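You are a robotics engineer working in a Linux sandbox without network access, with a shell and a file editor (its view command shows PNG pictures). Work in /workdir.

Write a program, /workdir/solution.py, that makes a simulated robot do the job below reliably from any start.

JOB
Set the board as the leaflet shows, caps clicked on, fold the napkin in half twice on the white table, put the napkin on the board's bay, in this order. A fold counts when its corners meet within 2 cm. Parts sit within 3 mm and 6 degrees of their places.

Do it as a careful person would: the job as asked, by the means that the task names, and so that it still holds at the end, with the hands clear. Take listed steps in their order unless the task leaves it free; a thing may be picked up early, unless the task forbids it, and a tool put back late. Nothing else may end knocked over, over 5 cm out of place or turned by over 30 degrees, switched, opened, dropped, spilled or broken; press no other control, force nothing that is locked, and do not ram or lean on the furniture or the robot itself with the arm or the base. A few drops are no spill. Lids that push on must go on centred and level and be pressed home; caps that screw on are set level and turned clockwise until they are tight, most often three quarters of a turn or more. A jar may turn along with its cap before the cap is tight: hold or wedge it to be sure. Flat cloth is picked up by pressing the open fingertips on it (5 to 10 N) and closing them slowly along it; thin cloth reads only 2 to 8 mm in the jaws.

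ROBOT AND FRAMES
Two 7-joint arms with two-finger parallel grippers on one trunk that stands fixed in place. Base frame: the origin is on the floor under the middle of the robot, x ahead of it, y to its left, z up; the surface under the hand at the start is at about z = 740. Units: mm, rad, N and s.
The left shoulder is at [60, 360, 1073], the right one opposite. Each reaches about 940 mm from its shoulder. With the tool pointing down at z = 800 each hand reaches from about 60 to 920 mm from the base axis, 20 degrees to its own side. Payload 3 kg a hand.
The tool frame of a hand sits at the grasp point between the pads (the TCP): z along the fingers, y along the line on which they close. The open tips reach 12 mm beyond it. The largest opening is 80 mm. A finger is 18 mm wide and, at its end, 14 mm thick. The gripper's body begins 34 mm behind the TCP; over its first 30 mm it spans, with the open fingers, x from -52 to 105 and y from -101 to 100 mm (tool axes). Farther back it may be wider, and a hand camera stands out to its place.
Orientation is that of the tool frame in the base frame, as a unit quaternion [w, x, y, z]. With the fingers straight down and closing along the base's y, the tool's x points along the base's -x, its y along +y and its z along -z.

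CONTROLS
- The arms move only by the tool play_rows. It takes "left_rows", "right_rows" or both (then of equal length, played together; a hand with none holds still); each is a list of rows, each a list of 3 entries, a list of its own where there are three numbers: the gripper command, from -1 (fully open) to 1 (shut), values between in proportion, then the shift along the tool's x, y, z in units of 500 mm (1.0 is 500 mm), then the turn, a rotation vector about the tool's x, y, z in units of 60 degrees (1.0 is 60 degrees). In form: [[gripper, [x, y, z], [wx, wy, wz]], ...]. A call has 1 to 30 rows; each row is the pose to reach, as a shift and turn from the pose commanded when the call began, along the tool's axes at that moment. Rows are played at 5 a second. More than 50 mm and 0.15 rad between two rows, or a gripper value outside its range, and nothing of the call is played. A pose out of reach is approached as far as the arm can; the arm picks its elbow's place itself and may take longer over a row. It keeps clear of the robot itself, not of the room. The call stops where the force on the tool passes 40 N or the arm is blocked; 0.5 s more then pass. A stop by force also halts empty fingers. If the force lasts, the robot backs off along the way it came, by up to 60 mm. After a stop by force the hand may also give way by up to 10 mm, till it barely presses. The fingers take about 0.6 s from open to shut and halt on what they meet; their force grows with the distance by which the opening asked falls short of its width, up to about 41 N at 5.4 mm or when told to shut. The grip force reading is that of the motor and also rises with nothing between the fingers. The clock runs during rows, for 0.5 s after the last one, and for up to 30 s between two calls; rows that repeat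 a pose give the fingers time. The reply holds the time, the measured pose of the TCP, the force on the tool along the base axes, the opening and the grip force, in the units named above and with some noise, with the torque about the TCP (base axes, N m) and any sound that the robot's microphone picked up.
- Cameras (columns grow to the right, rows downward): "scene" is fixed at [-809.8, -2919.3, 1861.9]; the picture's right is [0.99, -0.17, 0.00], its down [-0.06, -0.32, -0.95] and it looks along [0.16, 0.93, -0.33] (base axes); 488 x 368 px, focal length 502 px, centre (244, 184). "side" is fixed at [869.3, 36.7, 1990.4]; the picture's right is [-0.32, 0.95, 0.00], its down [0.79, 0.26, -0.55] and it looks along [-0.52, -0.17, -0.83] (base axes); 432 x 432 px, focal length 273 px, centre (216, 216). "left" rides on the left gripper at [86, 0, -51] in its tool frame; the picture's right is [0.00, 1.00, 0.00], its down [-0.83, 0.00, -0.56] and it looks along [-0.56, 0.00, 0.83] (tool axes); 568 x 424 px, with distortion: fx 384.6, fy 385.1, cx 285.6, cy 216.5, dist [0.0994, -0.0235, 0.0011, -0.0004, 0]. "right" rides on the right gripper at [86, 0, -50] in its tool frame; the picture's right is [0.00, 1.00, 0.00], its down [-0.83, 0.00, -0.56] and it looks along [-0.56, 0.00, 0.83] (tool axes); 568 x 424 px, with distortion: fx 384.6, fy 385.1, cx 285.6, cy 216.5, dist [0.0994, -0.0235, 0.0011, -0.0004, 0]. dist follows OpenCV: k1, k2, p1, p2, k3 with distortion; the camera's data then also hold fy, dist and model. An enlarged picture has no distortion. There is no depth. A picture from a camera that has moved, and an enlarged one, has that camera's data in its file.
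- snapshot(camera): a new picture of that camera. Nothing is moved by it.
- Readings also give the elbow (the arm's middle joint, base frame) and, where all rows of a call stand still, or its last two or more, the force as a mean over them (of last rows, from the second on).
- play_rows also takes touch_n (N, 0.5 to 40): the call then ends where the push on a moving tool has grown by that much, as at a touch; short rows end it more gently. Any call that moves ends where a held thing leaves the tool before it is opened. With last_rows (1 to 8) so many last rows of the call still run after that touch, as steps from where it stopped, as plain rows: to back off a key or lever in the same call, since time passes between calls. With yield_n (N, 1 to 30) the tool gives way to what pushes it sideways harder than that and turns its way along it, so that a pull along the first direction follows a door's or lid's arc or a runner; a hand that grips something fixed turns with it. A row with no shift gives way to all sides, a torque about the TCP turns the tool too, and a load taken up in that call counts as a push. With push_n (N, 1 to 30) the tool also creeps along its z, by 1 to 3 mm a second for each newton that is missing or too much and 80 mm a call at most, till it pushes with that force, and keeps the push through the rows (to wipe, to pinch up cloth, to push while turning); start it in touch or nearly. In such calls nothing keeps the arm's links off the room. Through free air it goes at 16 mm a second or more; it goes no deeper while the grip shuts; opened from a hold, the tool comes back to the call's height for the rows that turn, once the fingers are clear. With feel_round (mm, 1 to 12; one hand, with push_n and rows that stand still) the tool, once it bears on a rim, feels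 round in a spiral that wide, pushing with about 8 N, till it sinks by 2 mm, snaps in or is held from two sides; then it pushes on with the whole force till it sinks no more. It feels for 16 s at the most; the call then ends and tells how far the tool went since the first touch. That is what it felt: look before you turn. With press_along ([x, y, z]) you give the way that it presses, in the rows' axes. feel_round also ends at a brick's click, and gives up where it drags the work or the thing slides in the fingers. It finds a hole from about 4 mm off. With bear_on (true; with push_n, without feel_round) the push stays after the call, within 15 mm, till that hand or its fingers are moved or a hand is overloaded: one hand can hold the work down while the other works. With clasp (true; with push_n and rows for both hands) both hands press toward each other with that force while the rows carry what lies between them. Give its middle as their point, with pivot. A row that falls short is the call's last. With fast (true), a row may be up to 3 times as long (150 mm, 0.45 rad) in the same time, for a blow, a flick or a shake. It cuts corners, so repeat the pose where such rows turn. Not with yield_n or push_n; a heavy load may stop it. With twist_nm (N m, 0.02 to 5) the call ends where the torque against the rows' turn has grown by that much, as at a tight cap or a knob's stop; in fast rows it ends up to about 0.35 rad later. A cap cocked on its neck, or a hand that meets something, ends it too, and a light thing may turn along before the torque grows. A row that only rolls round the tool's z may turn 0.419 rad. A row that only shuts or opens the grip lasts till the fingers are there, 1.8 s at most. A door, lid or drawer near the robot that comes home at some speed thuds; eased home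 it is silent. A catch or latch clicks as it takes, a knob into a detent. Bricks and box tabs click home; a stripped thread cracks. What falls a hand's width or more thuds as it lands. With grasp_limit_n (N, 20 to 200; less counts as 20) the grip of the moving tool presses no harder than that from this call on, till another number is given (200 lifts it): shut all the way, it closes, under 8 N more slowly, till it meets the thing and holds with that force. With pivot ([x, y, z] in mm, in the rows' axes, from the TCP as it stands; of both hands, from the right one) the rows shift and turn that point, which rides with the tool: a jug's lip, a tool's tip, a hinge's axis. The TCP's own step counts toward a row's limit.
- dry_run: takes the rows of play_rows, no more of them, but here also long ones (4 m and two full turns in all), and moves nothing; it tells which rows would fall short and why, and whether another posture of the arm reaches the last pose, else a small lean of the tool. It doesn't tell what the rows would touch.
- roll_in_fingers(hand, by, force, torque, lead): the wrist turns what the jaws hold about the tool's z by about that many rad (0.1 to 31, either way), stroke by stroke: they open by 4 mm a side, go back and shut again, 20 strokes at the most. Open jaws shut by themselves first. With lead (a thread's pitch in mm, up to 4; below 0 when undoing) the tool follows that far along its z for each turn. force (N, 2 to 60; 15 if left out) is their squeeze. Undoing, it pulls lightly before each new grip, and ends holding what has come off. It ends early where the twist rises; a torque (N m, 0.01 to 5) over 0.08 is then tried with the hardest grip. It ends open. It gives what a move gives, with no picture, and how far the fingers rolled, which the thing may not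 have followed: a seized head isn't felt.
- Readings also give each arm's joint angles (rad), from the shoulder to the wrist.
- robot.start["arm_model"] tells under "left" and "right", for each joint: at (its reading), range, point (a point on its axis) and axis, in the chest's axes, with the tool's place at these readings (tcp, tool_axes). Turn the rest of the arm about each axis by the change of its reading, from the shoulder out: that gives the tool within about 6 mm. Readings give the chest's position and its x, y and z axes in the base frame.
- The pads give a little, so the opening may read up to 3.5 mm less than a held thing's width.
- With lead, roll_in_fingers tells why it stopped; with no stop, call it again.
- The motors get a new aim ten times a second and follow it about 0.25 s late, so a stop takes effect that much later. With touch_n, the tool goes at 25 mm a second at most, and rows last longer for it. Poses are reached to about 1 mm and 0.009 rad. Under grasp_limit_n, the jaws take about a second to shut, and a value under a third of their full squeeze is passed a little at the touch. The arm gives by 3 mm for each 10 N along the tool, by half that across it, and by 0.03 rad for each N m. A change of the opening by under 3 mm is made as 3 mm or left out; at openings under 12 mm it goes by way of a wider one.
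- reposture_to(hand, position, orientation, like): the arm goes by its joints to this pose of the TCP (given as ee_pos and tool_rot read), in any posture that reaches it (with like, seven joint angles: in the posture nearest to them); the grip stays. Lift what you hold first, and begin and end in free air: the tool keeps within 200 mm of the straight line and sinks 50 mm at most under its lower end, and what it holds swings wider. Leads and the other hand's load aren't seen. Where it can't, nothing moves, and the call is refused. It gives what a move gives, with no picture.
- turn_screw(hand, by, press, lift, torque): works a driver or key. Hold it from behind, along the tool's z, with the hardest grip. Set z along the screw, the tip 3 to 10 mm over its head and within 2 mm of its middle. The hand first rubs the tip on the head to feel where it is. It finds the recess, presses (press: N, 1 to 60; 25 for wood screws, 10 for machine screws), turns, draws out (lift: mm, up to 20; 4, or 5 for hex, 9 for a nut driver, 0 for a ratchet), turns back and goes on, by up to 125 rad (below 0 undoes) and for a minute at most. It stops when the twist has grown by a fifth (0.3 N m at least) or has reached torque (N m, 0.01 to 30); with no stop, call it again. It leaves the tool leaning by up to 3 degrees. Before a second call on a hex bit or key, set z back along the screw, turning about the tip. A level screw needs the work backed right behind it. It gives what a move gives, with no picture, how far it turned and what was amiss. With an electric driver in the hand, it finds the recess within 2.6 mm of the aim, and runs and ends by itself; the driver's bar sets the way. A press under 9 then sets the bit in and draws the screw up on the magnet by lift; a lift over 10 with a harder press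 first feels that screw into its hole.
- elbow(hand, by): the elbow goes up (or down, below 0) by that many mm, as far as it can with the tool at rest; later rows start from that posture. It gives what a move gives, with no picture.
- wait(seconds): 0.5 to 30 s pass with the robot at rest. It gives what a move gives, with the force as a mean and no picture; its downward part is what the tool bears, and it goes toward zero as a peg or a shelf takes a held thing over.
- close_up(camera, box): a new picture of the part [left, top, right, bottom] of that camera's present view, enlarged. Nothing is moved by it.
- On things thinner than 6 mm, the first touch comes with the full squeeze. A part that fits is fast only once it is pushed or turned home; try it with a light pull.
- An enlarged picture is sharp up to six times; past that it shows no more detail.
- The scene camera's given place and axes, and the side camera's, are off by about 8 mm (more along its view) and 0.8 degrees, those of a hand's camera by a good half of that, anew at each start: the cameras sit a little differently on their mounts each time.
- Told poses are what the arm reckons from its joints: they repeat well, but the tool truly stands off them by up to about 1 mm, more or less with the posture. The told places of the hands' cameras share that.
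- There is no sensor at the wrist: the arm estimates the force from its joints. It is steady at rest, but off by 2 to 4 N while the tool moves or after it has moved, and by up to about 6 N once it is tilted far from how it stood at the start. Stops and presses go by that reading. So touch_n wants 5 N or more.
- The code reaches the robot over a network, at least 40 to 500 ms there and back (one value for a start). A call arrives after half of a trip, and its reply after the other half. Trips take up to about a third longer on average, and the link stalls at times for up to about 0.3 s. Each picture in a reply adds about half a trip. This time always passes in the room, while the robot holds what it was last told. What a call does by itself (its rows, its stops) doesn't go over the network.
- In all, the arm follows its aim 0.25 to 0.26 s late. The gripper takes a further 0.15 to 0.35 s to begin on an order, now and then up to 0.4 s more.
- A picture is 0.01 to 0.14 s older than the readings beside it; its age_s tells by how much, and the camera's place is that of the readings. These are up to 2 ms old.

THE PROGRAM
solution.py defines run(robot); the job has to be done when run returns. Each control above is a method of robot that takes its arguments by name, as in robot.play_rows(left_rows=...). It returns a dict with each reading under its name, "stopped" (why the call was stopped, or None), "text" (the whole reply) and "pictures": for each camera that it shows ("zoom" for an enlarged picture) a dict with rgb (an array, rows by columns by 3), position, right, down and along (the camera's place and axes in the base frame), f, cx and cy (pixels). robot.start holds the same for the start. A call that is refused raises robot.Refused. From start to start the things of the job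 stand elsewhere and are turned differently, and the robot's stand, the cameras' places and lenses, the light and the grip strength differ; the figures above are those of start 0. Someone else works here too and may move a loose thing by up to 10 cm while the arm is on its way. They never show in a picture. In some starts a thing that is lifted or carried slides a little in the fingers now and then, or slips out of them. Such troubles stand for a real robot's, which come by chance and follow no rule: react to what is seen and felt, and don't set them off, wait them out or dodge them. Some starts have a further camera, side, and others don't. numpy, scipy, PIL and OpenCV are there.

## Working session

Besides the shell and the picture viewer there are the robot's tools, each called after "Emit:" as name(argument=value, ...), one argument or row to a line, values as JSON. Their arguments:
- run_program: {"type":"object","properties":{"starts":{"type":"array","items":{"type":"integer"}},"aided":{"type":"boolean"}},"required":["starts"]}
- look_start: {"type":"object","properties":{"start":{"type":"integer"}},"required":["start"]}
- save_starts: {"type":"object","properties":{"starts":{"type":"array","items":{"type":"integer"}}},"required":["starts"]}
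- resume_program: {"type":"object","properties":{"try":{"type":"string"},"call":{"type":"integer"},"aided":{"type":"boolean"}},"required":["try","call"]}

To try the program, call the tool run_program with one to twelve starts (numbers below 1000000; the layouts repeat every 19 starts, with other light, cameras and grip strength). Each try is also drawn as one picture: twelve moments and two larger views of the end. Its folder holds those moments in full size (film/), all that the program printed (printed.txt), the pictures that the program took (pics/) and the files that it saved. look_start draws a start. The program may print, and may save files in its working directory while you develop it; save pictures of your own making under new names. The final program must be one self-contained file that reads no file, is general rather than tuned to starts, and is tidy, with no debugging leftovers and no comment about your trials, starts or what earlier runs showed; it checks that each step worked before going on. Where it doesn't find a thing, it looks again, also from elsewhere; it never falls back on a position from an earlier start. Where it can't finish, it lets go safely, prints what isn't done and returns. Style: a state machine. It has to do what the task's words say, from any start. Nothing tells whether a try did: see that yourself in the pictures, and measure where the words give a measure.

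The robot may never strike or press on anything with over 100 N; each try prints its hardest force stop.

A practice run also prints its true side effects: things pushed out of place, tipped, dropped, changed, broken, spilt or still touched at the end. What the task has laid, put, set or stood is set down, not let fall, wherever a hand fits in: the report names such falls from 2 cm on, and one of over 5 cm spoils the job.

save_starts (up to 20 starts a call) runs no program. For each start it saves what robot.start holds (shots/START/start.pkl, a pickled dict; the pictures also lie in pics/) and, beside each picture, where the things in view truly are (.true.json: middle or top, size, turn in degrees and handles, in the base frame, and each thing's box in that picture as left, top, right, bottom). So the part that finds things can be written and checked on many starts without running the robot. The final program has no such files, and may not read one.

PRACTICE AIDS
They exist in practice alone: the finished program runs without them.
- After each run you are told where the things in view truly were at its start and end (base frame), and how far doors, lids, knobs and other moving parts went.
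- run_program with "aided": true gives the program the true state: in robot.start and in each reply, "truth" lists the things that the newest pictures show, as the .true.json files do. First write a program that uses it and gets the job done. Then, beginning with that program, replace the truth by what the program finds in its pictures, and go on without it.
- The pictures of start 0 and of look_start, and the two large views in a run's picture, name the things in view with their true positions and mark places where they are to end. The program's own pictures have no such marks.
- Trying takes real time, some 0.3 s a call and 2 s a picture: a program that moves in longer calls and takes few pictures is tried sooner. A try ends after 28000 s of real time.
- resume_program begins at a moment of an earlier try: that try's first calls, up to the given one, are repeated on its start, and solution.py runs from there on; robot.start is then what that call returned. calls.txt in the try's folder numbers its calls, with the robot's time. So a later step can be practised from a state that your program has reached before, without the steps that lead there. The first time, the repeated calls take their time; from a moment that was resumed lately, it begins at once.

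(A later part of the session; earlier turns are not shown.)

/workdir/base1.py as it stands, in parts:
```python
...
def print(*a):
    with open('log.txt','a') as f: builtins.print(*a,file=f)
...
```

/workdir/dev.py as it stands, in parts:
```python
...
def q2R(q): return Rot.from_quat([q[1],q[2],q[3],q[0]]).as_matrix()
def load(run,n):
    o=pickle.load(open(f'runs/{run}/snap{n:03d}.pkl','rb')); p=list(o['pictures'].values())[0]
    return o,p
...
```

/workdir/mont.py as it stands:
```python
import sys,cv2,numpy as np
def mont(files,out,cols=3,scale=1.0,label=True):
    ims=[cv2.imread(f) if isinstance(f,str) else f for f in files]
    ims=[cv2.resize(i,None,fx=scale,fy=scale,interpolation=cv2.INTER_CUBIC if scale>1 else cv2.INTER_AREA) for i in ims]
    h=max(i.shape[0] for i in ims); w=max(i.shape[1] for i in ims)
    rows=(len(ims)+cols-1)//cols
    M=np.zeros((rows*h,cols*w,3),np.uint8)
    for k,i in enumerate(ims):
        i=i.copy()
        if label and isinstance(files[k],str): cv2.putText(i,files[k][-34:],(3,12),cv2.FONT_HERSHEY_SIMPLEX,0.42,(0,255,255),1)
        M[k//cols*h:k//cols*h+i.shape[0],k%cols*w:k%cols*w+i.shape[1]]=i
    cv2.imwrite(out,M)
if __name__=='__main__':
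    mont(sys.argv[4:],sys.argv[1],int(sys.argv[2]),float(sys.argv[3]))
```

View /workdir/v/a.png

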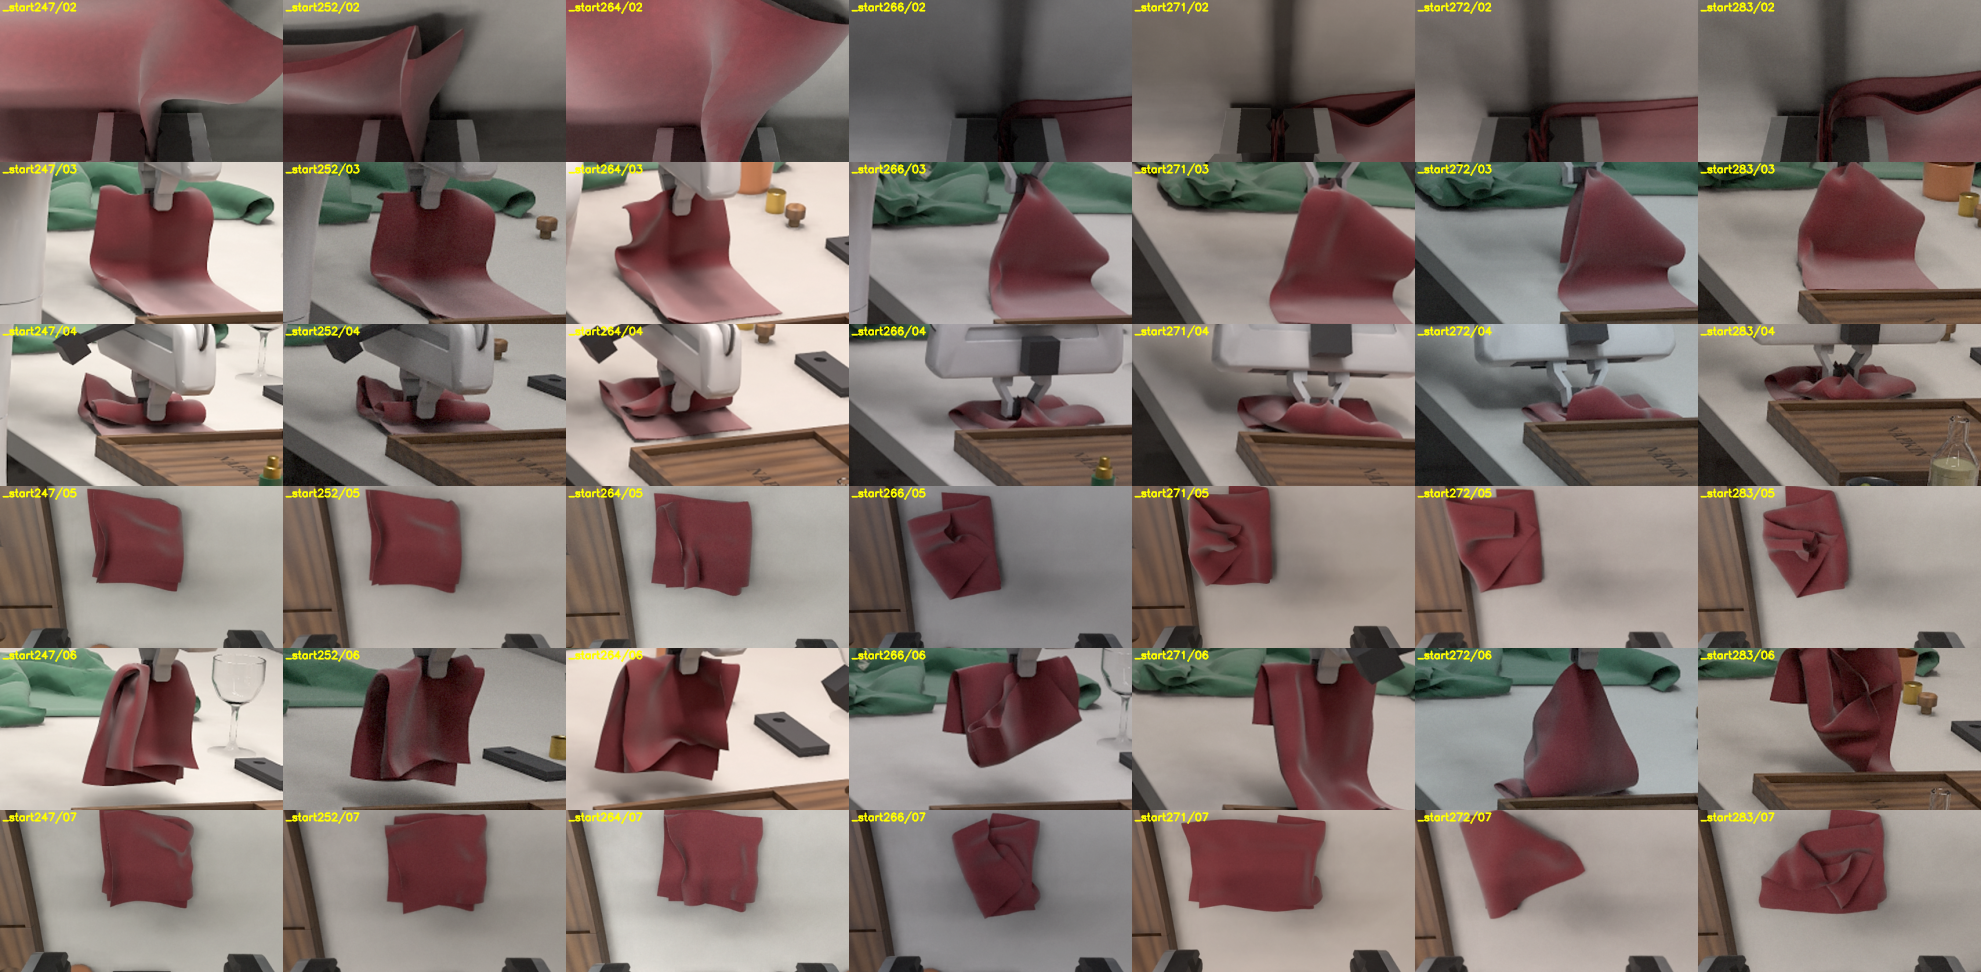

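```bash
cd /workdir
python3 - <<'E'
from dev import *
from mont import mont
ims=[]
for r in('022_start247','022_start252'):
    for n in(2,4,5,6):
        o,p=load(r,n); im=(255*(p['rgb'][...,::-1]/255.)**0.6).astype(np.uint8)
        if n==5: im=im[30:270,130:400]
        ims.append(cv2.resize(im,(480,400),interpolation=cv2.INTER_CUBIC))
        if n==2: R=q2R(o['state']['left_tool_rot']); print(r,np.degrees(R[2,:2]),o['state']['left_ee_pos'],o['state']['left_torque'],o['state']['left_contact_force'])
mont(ims,'v/a.png',4,1)
E
```

```text
022_start247 [ 0.   -0.34] [449.3, 217.0, 753.7] [0.04, -0.11, 0.01] [-1.1, 0.2, 8.6]
022_start252 [-0.11  0.11] [482.3, 215.7, 753.5] [-0.16, -0.11, -0.39] [-1.2, 2.5, 7.7]
```

View /workdir/v/a.png

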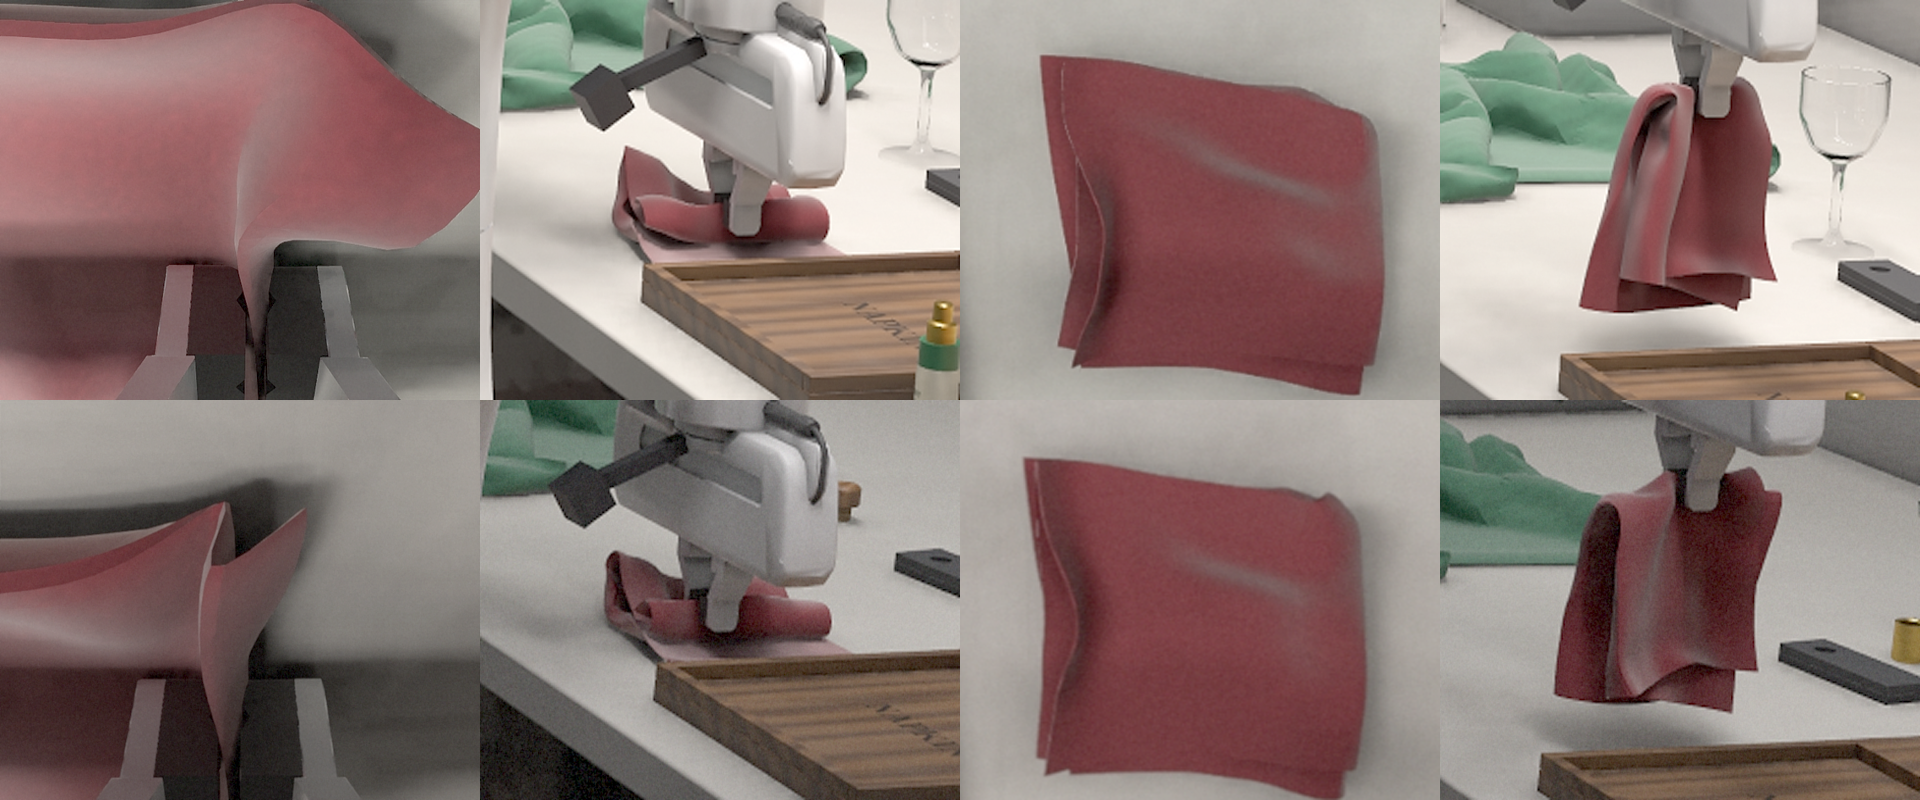

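```bash
cd /workdir; ls; cat base1.py
```

```text
all_truth.txt
base0.py
base1.py
cl.py
dev.py
exp.py
exp2.py
exp3.py
exp4.py
exp5.py
exp_cloth.py
lay.py
lg.sh
mont.py
par.py
pics
runs
shots
solution.py
start0
v
zm.py
import numpy as np, cv2, pickle, time, os, builtins, traceback
def print(*a):
    with open('log.txt','a') as f: builtins.print(*a,file=f)
from scipy.spatial.transform import Rotation as Rot
np.set_printoptions(suppress=True,precision=1,linewidth=200)
DOWN=np.diag([-1.,1,-1])
def q2R(q): return Rot.from_quat([q[1],q[2],q[3],q[0]]).as_matrix()
def Rz(a): return Rot.from_euler('z',a,degrees=True).as_matrix()
def Ry(a): return Rot.from_euler('y',a,degrees=True).as_matrix()
def Rx(a): return Rot.from_euler('x',a,degrees=True).as_matrix()
def ori(yaw=0,tilt=0,roll=0): return Rz(yaw)@Ry(-tilt)@Rx(roll)@DOWN
def A(*a): return np.array(a,float)
def rv(R0,R1): return Rot.from_matrix(R0.T@R1).as_rotvec()
H=['right','left']
class Bot:
    def __init__(s,robot):
        s.r=robot; s.last=robot.start; s.n=0; s.t0=time.time(); s.truth={t['name']:t for t in robot.start.get('truth',[])}
        if 'left_ee_pos' not in s.last: s.last=robot.wait(seconds=0.5)
        s.g={h:(0 if s.last[h+'_grip_width']<10 else s.last[h+'_grip_width']) for h in H}
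    def pose(s,h): return np.array(s.last[h+'_ee_pos']),q2R(s.last[h+'_tool_rot'])
    def w(s,h): return s.last[h+'_grip_width']
    def gf(s,h): return s.last[h+'_gripper_force']
    def show(s,tag,hs):
        o=s.last
        print(tag,'t=%.1f r=%.0f'%(o['time'],time.time()-s.t0),o['stopped'] or '',*[f"{h[0]} {o[h+'_ee_pos']} F={o[h+'_contact_force']} w={o[h+'_grip_width']} gf={o[h+'_gripper_force']}" for h in hs])
        std=('time','left_','right_','chest','right joints','left joints')
        for l in o['text'].split('\n'):
            if not l.startswith(std+('stopped','stops so')): print('     >',l)
    def rows(s,h,poses):
        p0,R0=s.pose(h)
        return [[float(np.clip(1-s.g[h]/40,-1,1)),list(R0.T@(np.array(p)-p0)/500),list(rv(R0,R)/np.radians(60))] for p,R in poses]
    def follow(s,ways,w=None,step=45,tag='move',**kw):
        """ways: hand -> list of (p,R), equal length"""
        ways={h:[(np.array(p,float),s.pose(h)[1] if R is None else R) for p,R in l] for h,l in ways.items()}
        if w is not None:
            for h in ways: s.g[h]=w
        for _ in range(8):
            fine={h:[] for h in ways}; at={h:s.pose(h) for h in ways}; owner=[]
            for k in range(len(next(iter(ways.values())))):
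                n=int(max(max(1,np.ceil(np.linalg.norm(l[k][0]-at[h][0])/step),np.ceil(np.linalg.norm(rv(at[h][1],l[k][1]))/0.14)) for h,l in ways.items()))
                for h,l in ways.items():
                    p0,R0=at[h]; d=l[k][0]-p0; r=rv(R0,l[k][1])
                    fine[h]+=[(p0+d*i/n,R0@Rot.from_rotvec(r*i/n).as_matrix()) for i in range(1,n+1)]; at[h]=l[k]
                owner+=[k]*n
            s.last=s.r.play_rows(**{h+'_rows':s.rows(h,f[:30]) for h,f in fine.items()},**kw)
            s.show(tag,ways)
            if s.last['stopped'] or len(owner)<=30: break
            ways={h:l[owner[30]:] for h,l in ways.items()}
        return s.last
    def moves(s,goals,w=None,**kw): return s.follow({h:[g] for h,g in goals.items()},w,**kw)
    def move(s,h,p,R=None,w=None,**kw): return s.follow({h:[(p,R)]},w,**kw)
    def grip(s,hs,widths,**kw):
        if isinstance(hs,str): hs=[hs]
        s.last=s.r.play_rows(**{h+'_rows':[[1-w/40,[0,0,0],[0,0,0]] for w in widths] for h in hs},**kw)
        for h in hs: s.g[h]=widths[-1]
        s.show('grip%s'%[round(w) for w in widths],hs)
    def dry(s,ways): return s.r.dry_run(**{h+'_rows':s.rows(h,l) for h,l in ways.items()})
    def snap(s,c,box=None):
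        o=s.r.snapshot(camera=c) if box is None else s.r.close_up(camera=c,box=[int(v) for v in box])
        s.n+=1
        o['state']={k:v for k,v in s.last.items() if k not in('pictures','truth','text')}
        o['cam']=c
        pickle.dump(o,open('snap%03d.pkl'%s.n,'wb'))
        T={t['name']:t for t in o.get('truth',[])}; s.truth.update(T)
        if 'napkin' in T: print('   snap',s.n,c,np.array(T['napkin']['own_corners']).astype(int).tolist(),T['napkin']['top_z'],T['napkin']['lies_open'])
        return o
    def C(s): return np.array(s.truth['napkin']['own_corners'])[:,:2]
def variant():
    import re
    m=re.search(r'start(\d+)',os.getcwd())
    return int(m.group(1)) if m else -1
def proj(p,X):
    d=np.array(X,float)-p['position']; z=d@p['along']
    return np.array([p['cx']+p['f']*(d@p['right'])/z,p['cy']+p['f']*(d@p['down'])/z]),p['f']/z
def zoom_at(b,cam,X,half,p=None):
    p=p or b.snap(cam)['pictures'][cam]
    (u,v),k=proj(p,X); Hh,W=p['rgb'].shape[:2]; r=half*k
    return b.snap(cam,[max(0,u-r*W/Hh),max(0,v-r),min(W,u+r*W/Hh),min(Hh,v+r)])
def run(robot):
    try: main(Bot(robot))
    except Exception: print(traceback.format_exc()[-900:])
```

```bash
cd /workdir; cat exp_cloth.py; echo ------; cat exp5.py; echo -----; cat par.py; echo ----; cat cl.py; cat zm.py; cat dev.py; cat lay.py
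```

```text
def pair(c,yaw,half,z,tilts=(0,0),lyaw=-90,roll=0):
    u=Rz(yaw)[:2,1]; L=Rz(yaw)@Ry(roll)@Rz(-yaw)
    return {'right':([*(c-u*half),z],L@ori(yaw+90,tilts[0])),'left':([*(c+u*half),z],L@ori(yaw+lyaw,tilts[1]))}
def swing(b,a,e,n,w=None,rolls=(0,0),**k):
    a=[np.array(v,float) for v in a]; e=[np.array(v,float) for v in e]
    P=[pair(*[x+(y-x)*t for x,y in zip(a,e)],roll=rolls[0]+t*(rolls[1]-rolls[0]),**k) for t in np.linspace(0,1,n+1)[1:]]
    b.follow({h:[p[h] for p in P] for h in H},w)
def pinch(b,c,yaw,half,z,w,f,**k):
    b.moves(pair(c,yaw,half,800,**k),w)
    b.moves(pair(c,yaw,half,z+7,**k),step=20)
    b.moves(pair(c,yaw,half,z,**k),step=3)
    b.grip(H,[w]*4,push_n=f)
    b.grip(H,[0,0],push_n=f)
def look(b,c,tag,h='left'):
    o='right' if h=='left' else 'left'; print('STAGE',tag)
    b.moves({h:([c[0]+10,c[1],960],ori(0,-15)),o:([480,c[1]+(400 if o=='left' else -400),1000],ori(0))},80)
    b.snap(h); return b.C()
def side(b,tag,X,half=110):
    print('STAGE',tag); zoom_at(b,'scene',X,half,b.r.start['pictures']['scene'])
def fold1(b,Y,end,d):
    B=np.array(b.truth['martini board']['centre'][:2]); C=b.C(); c=C.mean(0)
    nr,nl,fr,fl=[C[np.argmax((C-c)@d_)] for d_ in([-1,-1],[-1,1],[1,-1],[1,1])]
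    yaw=np.degrees(np.arctan2(*(fr+fl-nr-nl)[::-1]))
    c=c-d*2.5*Rz(yaw)[:2,0]
    half=116; w=54
    b.moves(pair(c,yaw,half+10,900))
    pinch(b,c,yaw,half,753,w,10)
    hang=131-w/2; top=752+hang+22
    swing(b,(c,yaw,half,753),(c,yaw,half,top),11)
    ex=Rz(Y)[:2,0]*d; end=B+end; st=end-1.35*hang*ex
    swing(b,(c,yaw,half,top),(st,Y,half,top),14)
    swing(b,(st,Y,half,top),(end,Y,half,758),18)
    b.grip(H,[30,80,80])
    swing(b,(end,Y,half,758),(end,Y,half,900),4)
    if Y: swing(b,(end,Y,half,900),(end,0,half+60,940),8)
    return B,look(b,end-45*ex,'fold1')
def press(b,h,g,R,w,f,z=754):
    b.move(h,[*g,790],R,w); b.move(h,[*g,z+7],R,step=15); b.move(h,[*g,z],R,step=3); b.grip(h,[w]*4,push_n=f)
def sweep(b,h,d,w,f):
    R=b.pose(h)[1]
    b.last=b.r.play_rows(**{h+'_rows':[[1-x/40,list(R.T@A(*d,0)*(w-x)/2/500),[0,0,0]] for x in np.repeat(np.linspace(w,12,9)[1:],2)]},push_n=f); b.show('sweep',[h])
    b.grip(h,[0,0],push_n=f)
def release(b,h,R):
    p=b.pose(h)[0]; b.grip(h,[30,70,70]); b.move(h,p+A(0,0,110),R)
def faces(b,P):
    B,C=fold1(b,90,A(-62,175),-1); h='left'; edge=B[0]-205
    o=np.argsort(C[:,0]); near=C[o[:2]].mean(0); far=C[o[2:]].mean(0)
    E=near-A(0,63); s=E[0]-(edge-P['over'])
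    press(b,h,E+A(50,0),ori(0),70,P['fs'])
    p,R=b.pose(h); b.follow({h:[(p-A(s,0,0),R)]},step=5,push_n=P['fs'])
    b.move(h,p+A(-s,0,60),R,step=20)
    b.move(h,[edge+20,E[1],900],ori(-90))
    side(b,'slid',[edge+60,E[1],750]); C=b.C(); near=C[o[:2]].mean(0); far=C[o[2:]].mean(0); E=near-A(0,63); F=far-A(0,63)
    def tip(x,y,z,roll): R=Ry(roll)@ori(-90); return A(x,y,z)-12*R[:,2],R
    r0=P['r0']; p,R=tip(edge-3,E[1],743,r0)
    b.move(h,p-50*R[:,2]+A(0,0,60),R,50); b.move(h,p-50*R[:,2],R); b.move(h,p,R,step=12); b.move(h,p,R)
    b.grip(h,[30,14,0,0]); side(b,'held',[edge,E[1],750],50)
    r1=P['r1']; xe=F[0]-P['back']; xm=(edge-3+xe)/2
    way=[tip(edge-3+(xe-edge+3)*t,E[1]+(F[1]-E[1])*t,743+t*P['ze']+P['arc']*np.sin(np.pi*t),r0+(r1-r0)*t) for t in np.linspace(0,1,25)[1:]]
    b.follow({h:way[:12]}); side(b,'mid',[xm,E[1],790]); b.follow({h:way[12:]}); side(b,'laid',[xm+50,E[1],760])
    release(b,h,ori(-90))
    C=look(b,A(xm+60,E[1]),'fold2')
    transfer(b,B,C.mean(0)-A(0,63),A(1,0))
def transfer(b,B,F,d):
    h='left'; yaw=np.degrees(np.arctan2(d[1],d[0])); R=ori(yaw-90); w=50
    b.move(h,[*(F-d*120),900],R)
    press(b,h,F-d*(88+w/2),R,w,8,756); sweep(b,h,d,w,8); side(b,'regrasp',[*(F-d*60),760])
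    p=b.pose(h)[0]; b.move(h,[*p[:2],910],R,step=14)
    end=B+A(-100,0); st=end+A(150,0); b.move(h,[*st,900],ori(-90),step=20); side(b,'hang',[*st,830])
    b.move(h,[*end,777],ori(-90),step=10); release(b,h,ori(-90))
    look(b,B+A(-65,0),'bay','right')
def ridge1(b,P):
    B,C=fold1(b,0,A(-115,290),-1); h='left'
    o=np.argsort(C[:,1]); u=C[o[2:]].mean(0)-C[o[:2]].mean(0); u/=np.linalg.norm(u); ex=A(u[1],-u[0]); yaw=np.degrees(np.arctan2(ex[1],ex[0]))
    g=C.mean(0)-ex*P['ins']+u*3; R=ori(yaw); w=P['w']
    press(b,h,g,R,w,P['f']); b.grip(h,[0,0],push_n=P['f']); side(b,'pinch',[*g,760])
    b.move(h,[*g,885],R,step=12); end=B+A(-100,260); st=end+A(150,0); b.move(h,[*st,880],ori(-90),step=20); side(b,'hang',[*st,820])
    b.move(h,[*end,763],ori(-90),step=10); release(b,h,ori(-90)); look(b,end+A(45,0),'fold2')
def zlay(b,P):
    B,C=fold1(b,0,A(-115,290),-1); h='left'
    o=np.argsort(C[:,1]); u=C[o[2:]].mean(0)-C[o[:2]].mean(0); u/=np.linalg.norm(u); ex=A(u[1],-u[0]); yaw=np.degrees(np.arctan2(ex[1],ex[0]))
    E=C[o[2:]].mean(0)-ex*63; R=ori(yaw); w=P['w']; g=E+u*(P['out']-w/2)
    press(b,h,g,R,w,P['f'],753); sweep(b,h,-u,w,P['f']); print('STAGE pinch'); b.snap(h)
    p=b.pose(h)[0]; top=752+260-w+20
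    b.move(h,[*(p[:2]-u*110),top],R,step=14); x=B[0]-60; y0=B[1]+330; R=ori(0)
    b.move(h,[x,y0+50,top],R,step=14); side(b,'hang',[x,y0,850],160)
    b.move(h,[x,y0-125,top-140],R,step=10); side(b,'half',[x,y0-60,800],130); y1=b.C()[o[:2],1].mean()
    b.move(h,[x,y1-w+P['out'],760],R,step=10); side(b,'laid',[x,y0-60,780])
    b.grip(h,[20,40,70,70]); b.move(h,[x,y1-w,860],R); look(b,A(x,y1-60),'fold2')
def main(b):
    P=PARAMS[variant()]; print({k:v for k,v in P.items() if k!='fn'}); P['fn'](b,P)
FD=dict(fn=faces,over=24,fs=14,r0=-55,r1=20,back=20,ze=10,arc=95)
------
def red_pts(o,z):
    p=list(o['pictures'].values())[0]; im=cv2.GaussianBlur(p['rgb'].astype(np.float32),(0,0),0.7)
    m=(im[...,0]>1.45*im[...,1])&(im[...,0]>1.3*im[...,2])&(im[...,0]>25)&(im[...,2]>0.85*im[...,1])
    n,lab,st,_=cv2.connectedComponentsWithStats(cv2.morphologyEx(m.astype(np.uint8),cv2.MORPH_OPEN,np.ones((3,3))))
    v,u=np.nonzero(lab==1+np.argmax(st[1:,4]))
    K=np.array([[p['f'],0,p['cx']],[0,p['fy'],p['cy']],[0,0,1]])
    xy=cv2.undistortPoints(np.stack([u,v],1).astype(float)[:,None],K,np.array(p['dist']))[:,0]
    d=xy[:,:1]*p['right']+xy[:,1:]*p['down']+p['along']
    return (p['position']+d*((z-p['position'][2])/d[:,2:]))[:,:2]
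def rehang(b,h,P,c,tag):
    """c: rough centre; the roll is on the +y side"""
    print('STAGE',tag); b.move(h,[c[0]+10,c[1],940],ori(0,-15),80); X=red_pts(b.snap(h),748); C=b.C()
    x=np.median(X[:,0]); front=np.percentile(X[abs(X[:,0]-x)<20,1],99.8); m=X[:,1]>front-35; x=(np.percentile(X[m,0],1)+np.percentile(X[m,0],99))/2
    print('front %.0f x %.0f len'%(front,x),(front-C[:,1]).round())
    w=50; press(b,h,A(x,front-P['ins']+w/2),ori(0),w,8,756); sweep(b,h,A(0,-1),w,8)
    p=b.pose(h)[0]
    for _ in range(2): b.move(h,[p[0],p[1]-50,895],ori(0),step=14)
    return p
def lay(b,h,x,y,z,run=150):
    b.move(h,[x,y-run,z+131],ori(0),step=20); side(b,'hang',[x,y-run,830])
    b.move(h,[x,y,z],ori(0),step=10); b.grip(h,[25,45,45]); b.move(h,b.pose(h)[0]+A(0,0,90),step=20)
def planx(b,P):
    B,C=fold1(b,0,A(-115,290),-1); h='left'; b.move('right',[420,-560,1000],ori(0))
    o=np.argsort(C[:,1]); u=C[o[2:]].mean(0)-C[o[:2]].mean(0); u/=np.linalg.norm(u); ex=A(u[1],-u[0]); yaw=np.degrees(np.arctan2(ex[1],ex[0]))
    w=P['w']; f=P.get('f',8); near=C[o[2:]].mean(0); far=C[o[:2]].mean(0)
    if P['g']=='end':
        R=ori(yaw); g=near-ex*P.get('across',62)+u*(5-w/2)
        press(b,h,g,R,w,f,753); sweep(b,h,-u,w,f); tilt=lambda t: R
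    else:
        R=ori(yaw-90); g=near-ex*(128+6-w/2)-u*P.get('in',14); b.move(h,[*g,860],R)
        press(b,h,g,R,w,f,753); sweep(b,h,ex,w,f); tilt=lambda t: ori(yaw-90,-P.get('flip',0)*t)
    print('STAGE pinch'); b.snap(h,[100,200,470,424])
    p=b.pose(h)[0]; a=(near-p[:2])@u; run=260-2*a+P['over']
    way=[([*(p[:2]-u*run*(1-np.cos(np.pi*t))/2),754+P['arc']*(130-a)*np.sin(np.pi*t)+12*t],tilt(t)) for t in np.linspace(0,1,25)[1:]]
    b.follow({h:way[:12]}); b.move(h,*way[11]); side(b,'mid',[*(p[:2]-u*run/2),790]); b.follow({h:way[12:]}); side(b,'laid',[*(p[:2]-u*run),770])
    b.grip(h,[20,40,40]); b.move(h,b.pose(h)[0]+A(0,0,90),step=20)
    c=(near+far)/2-ex*62-u*60
    p=rehang(b,h,P,c,'rough'); lay(b,h,p[0],B[1]+310,764)
    print('STAGE fold2'); b.move(h,[p[0]+10,B[1]+265,940],ori(0,-15),80); b.snap(h)
-----
Z={'fn':planx,'g':'end','w':54,'over':6,'arc':0.9,'ins':32}
S={**Z,'g':'side','w':70,'over':0,'arc':0.8}
PARAMS={247:Z,252:{**Z,'across':80},253:{**Z,'w':76},264:{**Z,'w':66,'f':14},266:S,271:{**S,'flip':-30},272:{**S,'w':56,'flip':-30},283:{**S,'w':78,'in':24}}
----
import sys,re,glob,pickle,numpy as np,cv2
from mont import mont
def summary(d):
    print('==',d); stage=''; last=''
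    for l in open(d+'/log.txt'):
        if l.startswith('{'): print(l.strip())
        elif l.startswith('STAGE'): stage=l[6:].strip()
        elif 'snap' in l[:9]:
            C=np.array(eval(l[l.index('[['):l.index(']]')+2])); sp=max(np.linalg.norm(a-b) for a in C for b in C)
            print('  %-11s'%stage,str(C.tolist()).replace(' ',''),l[l.index(']]')+2:].strip(),'spread %.0f'%sp,'|',last); stage=''
        elif ' t=' in l:
            last=' '.join('%s/%s'%m for m in re.findall(r'w=([\d.]+) gf=([\d.]+)',l))
            if 'stopped' in l or 'short' in l: print('  !!',l[:200].strip())
        elif not l.startswith('half'): print('  ',l[:200].rstrip())
def pics(ds,out,scale=0.62):
    cols=[]
    for d in ds:
        ims=[]
        for f in sorted(glob.glob(d+'/snap*.pkl')):
            p=list(pickle.load(open(f,'rb'))['pictures'].values())[0]
            im=cv2.resize((255*(p['rgb'][...,::-1]/255.)**0.7).astype(np.uint8),(488,368))[50:330].copy()
            cv2.putText(im,d[-9:]+'/'+f[-6:-4],(4,18),0,0.6,(0,255,255),2); ims.append(im)
        cols.append(ims)
    n=max(map(len,cols)); z=np.zeros_like(cols[0][0])
    mont([c[i] if i<len(c) else z for i in range(1,n) for c in cols],out,len(cols),scale)
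if __name__=='__main__':
    ds=sorted(glob.glob('runs/'+sys.argv[1]+'_*'))
    for d in ds: summary(d)
    pics(ds,'v/a.png',float(sys.argv[2]) if len(sys.argv)>2 else 0.62)
import sys,glob,pickle,numpy as np,cv2
from mont import mont
d=sys.argv[1]; cols=int(sys.argv[2]); ims=[]
sel=eval(sys.argv[4]) if len(sys.argv)>4 else None
for f in sorted(glob.glob('runs/'+d+'/snap*.pkl')):
    if sel is not None and int(f[-7:-4]) not in sel: continue
    p=list(pickle.load(open(f,'rb'))['pictures'].values())[0]; im=p['rgb'][...,::-1]
    im=(255*(im/255.)**0.6).astype(np.uint8); im=cv2.resize(im,(480,int(480*im.shape[0]/im.shape[1])))
    cv2.putText(im,f.split('/')[1][-9:]+'/'+f[-7:-4],(4,18),0,0.6,(0,255,255),2); ims.append(im)
h=min(i.shape[0] for i in ims)
mont([cv2.resize(i,(480,h)) for i in ims],'v/a.png',cols,float(sys.argv[3]))
import numpy as np, cv2, pickle, glob, json
from scipy.spatial.transform import Rotation as Rot
np.set_printoptions(suppress=True,precision=2,linewidth=200)
def q2R(q): return Rot.from_quat([q[1],q[2],q[3],q[0]]).as_matrix()
def load(run,n):
    o=pickle.load(open(f'runs/{run}/snap{n:03d}.pkl','rb')); p=list(o['pictures'].values())[0]
    return o,p
def project(p,X):
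    d=np.asarray(X,float)-p['position']; z=d@p['along']; x=d@p['right']/z; y=d@p['down']/z
    if 'dist' in p:
        k1,k2,p1,p2,k3=p['dist']; r2=x*x+y*y; k=1+k1*r2+k2*r2**2+k3*r2**3
        x,y=x*k+2*p1*x*y+p2*(r2+2*x*x),y*k+p1*(r2+2*y*y)+2*p2*x*y
    return np.stack([p['cx']+p['f']*x,p['cy']+p.get('fy',p['f'])*y],-1)
def plane(p,o,a,b,ra,rb,res,grid=10,gain=1.0):
    """picture rectified onto the plane o+s*a+t*b; s to the right, t up"""
    s=np.arange(ra[0],ra[1],res); t=np.arange(rb[1],rb[0],-res)
    X=np.array(o,float)+s[None,:,None]*np.array(a,float)+t[:,None,None]*np.array(b,float)
    uv=project(p,X).astype(np.float32)
    im=cv2.remap(p['rgb'][...,::-1].copy(),uv[...,0],uv[...,1],cv2.INTER_CUBIC)
    im=np.clip(im*gain,0,255).astype(np.uint8)
    if grid:
        for g in range(int(np.ceil(ra[0]/grid))*grid,int(ra[1]),grid):
            c=int(round((g-ra[0])/res)); im[::4,c]=(0,255,255); cv2.putText(im,str(g),(c+1,10),0,0.33,(0,255,0),1)
        for g in range(int(np.ceil(rb[0]/grid))*grid+grid,int(rb[1]),grid):
            r=int(round((rb[1]-g)/res)); im[r,::4]=(0,255,255); cv2.putText(im,str(g),(0,r-1),0,0.33,(0,255,0),1)
    return im
import json,glob,numpy as np
def truth(s):
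    T={}
    for f in sorted(glob.glob(f'shots/{s}/pics/*.true.json')):
        j=json.load(open(f))
        for t in (j if isinstance(j,list) else j.get('things',j)):
            T[t['name']]=t
    return T
if __name__=='__main__':
  for s in range(19):
    T=truth(s); B=np.array(T['martini board']['centre'][:2]); C=np.array(T['napkin']['own_corners'])[:,:2]; c=C.mean(0)
    r=c-[0,116]
    rel=lambda n:(np.array(T[n]['centre'][:2])-B).astype(int).tolist() if n in T else None
    print(s,'B',B,'nap',(c-B).round(),'reachR %.0f'%np.hypot(*(r-[60,-360])),'reach bayL %.0f'%np.hypot(*(B+[38,50]-[60,360])),*[f"{n.split()[-1]}{rel(n)}" for n in('small martini glass','copper cup','olive dish','vermouth atomiser','small carafe','carafe stopper','atomiser cap','small holder','leaflet')])
```

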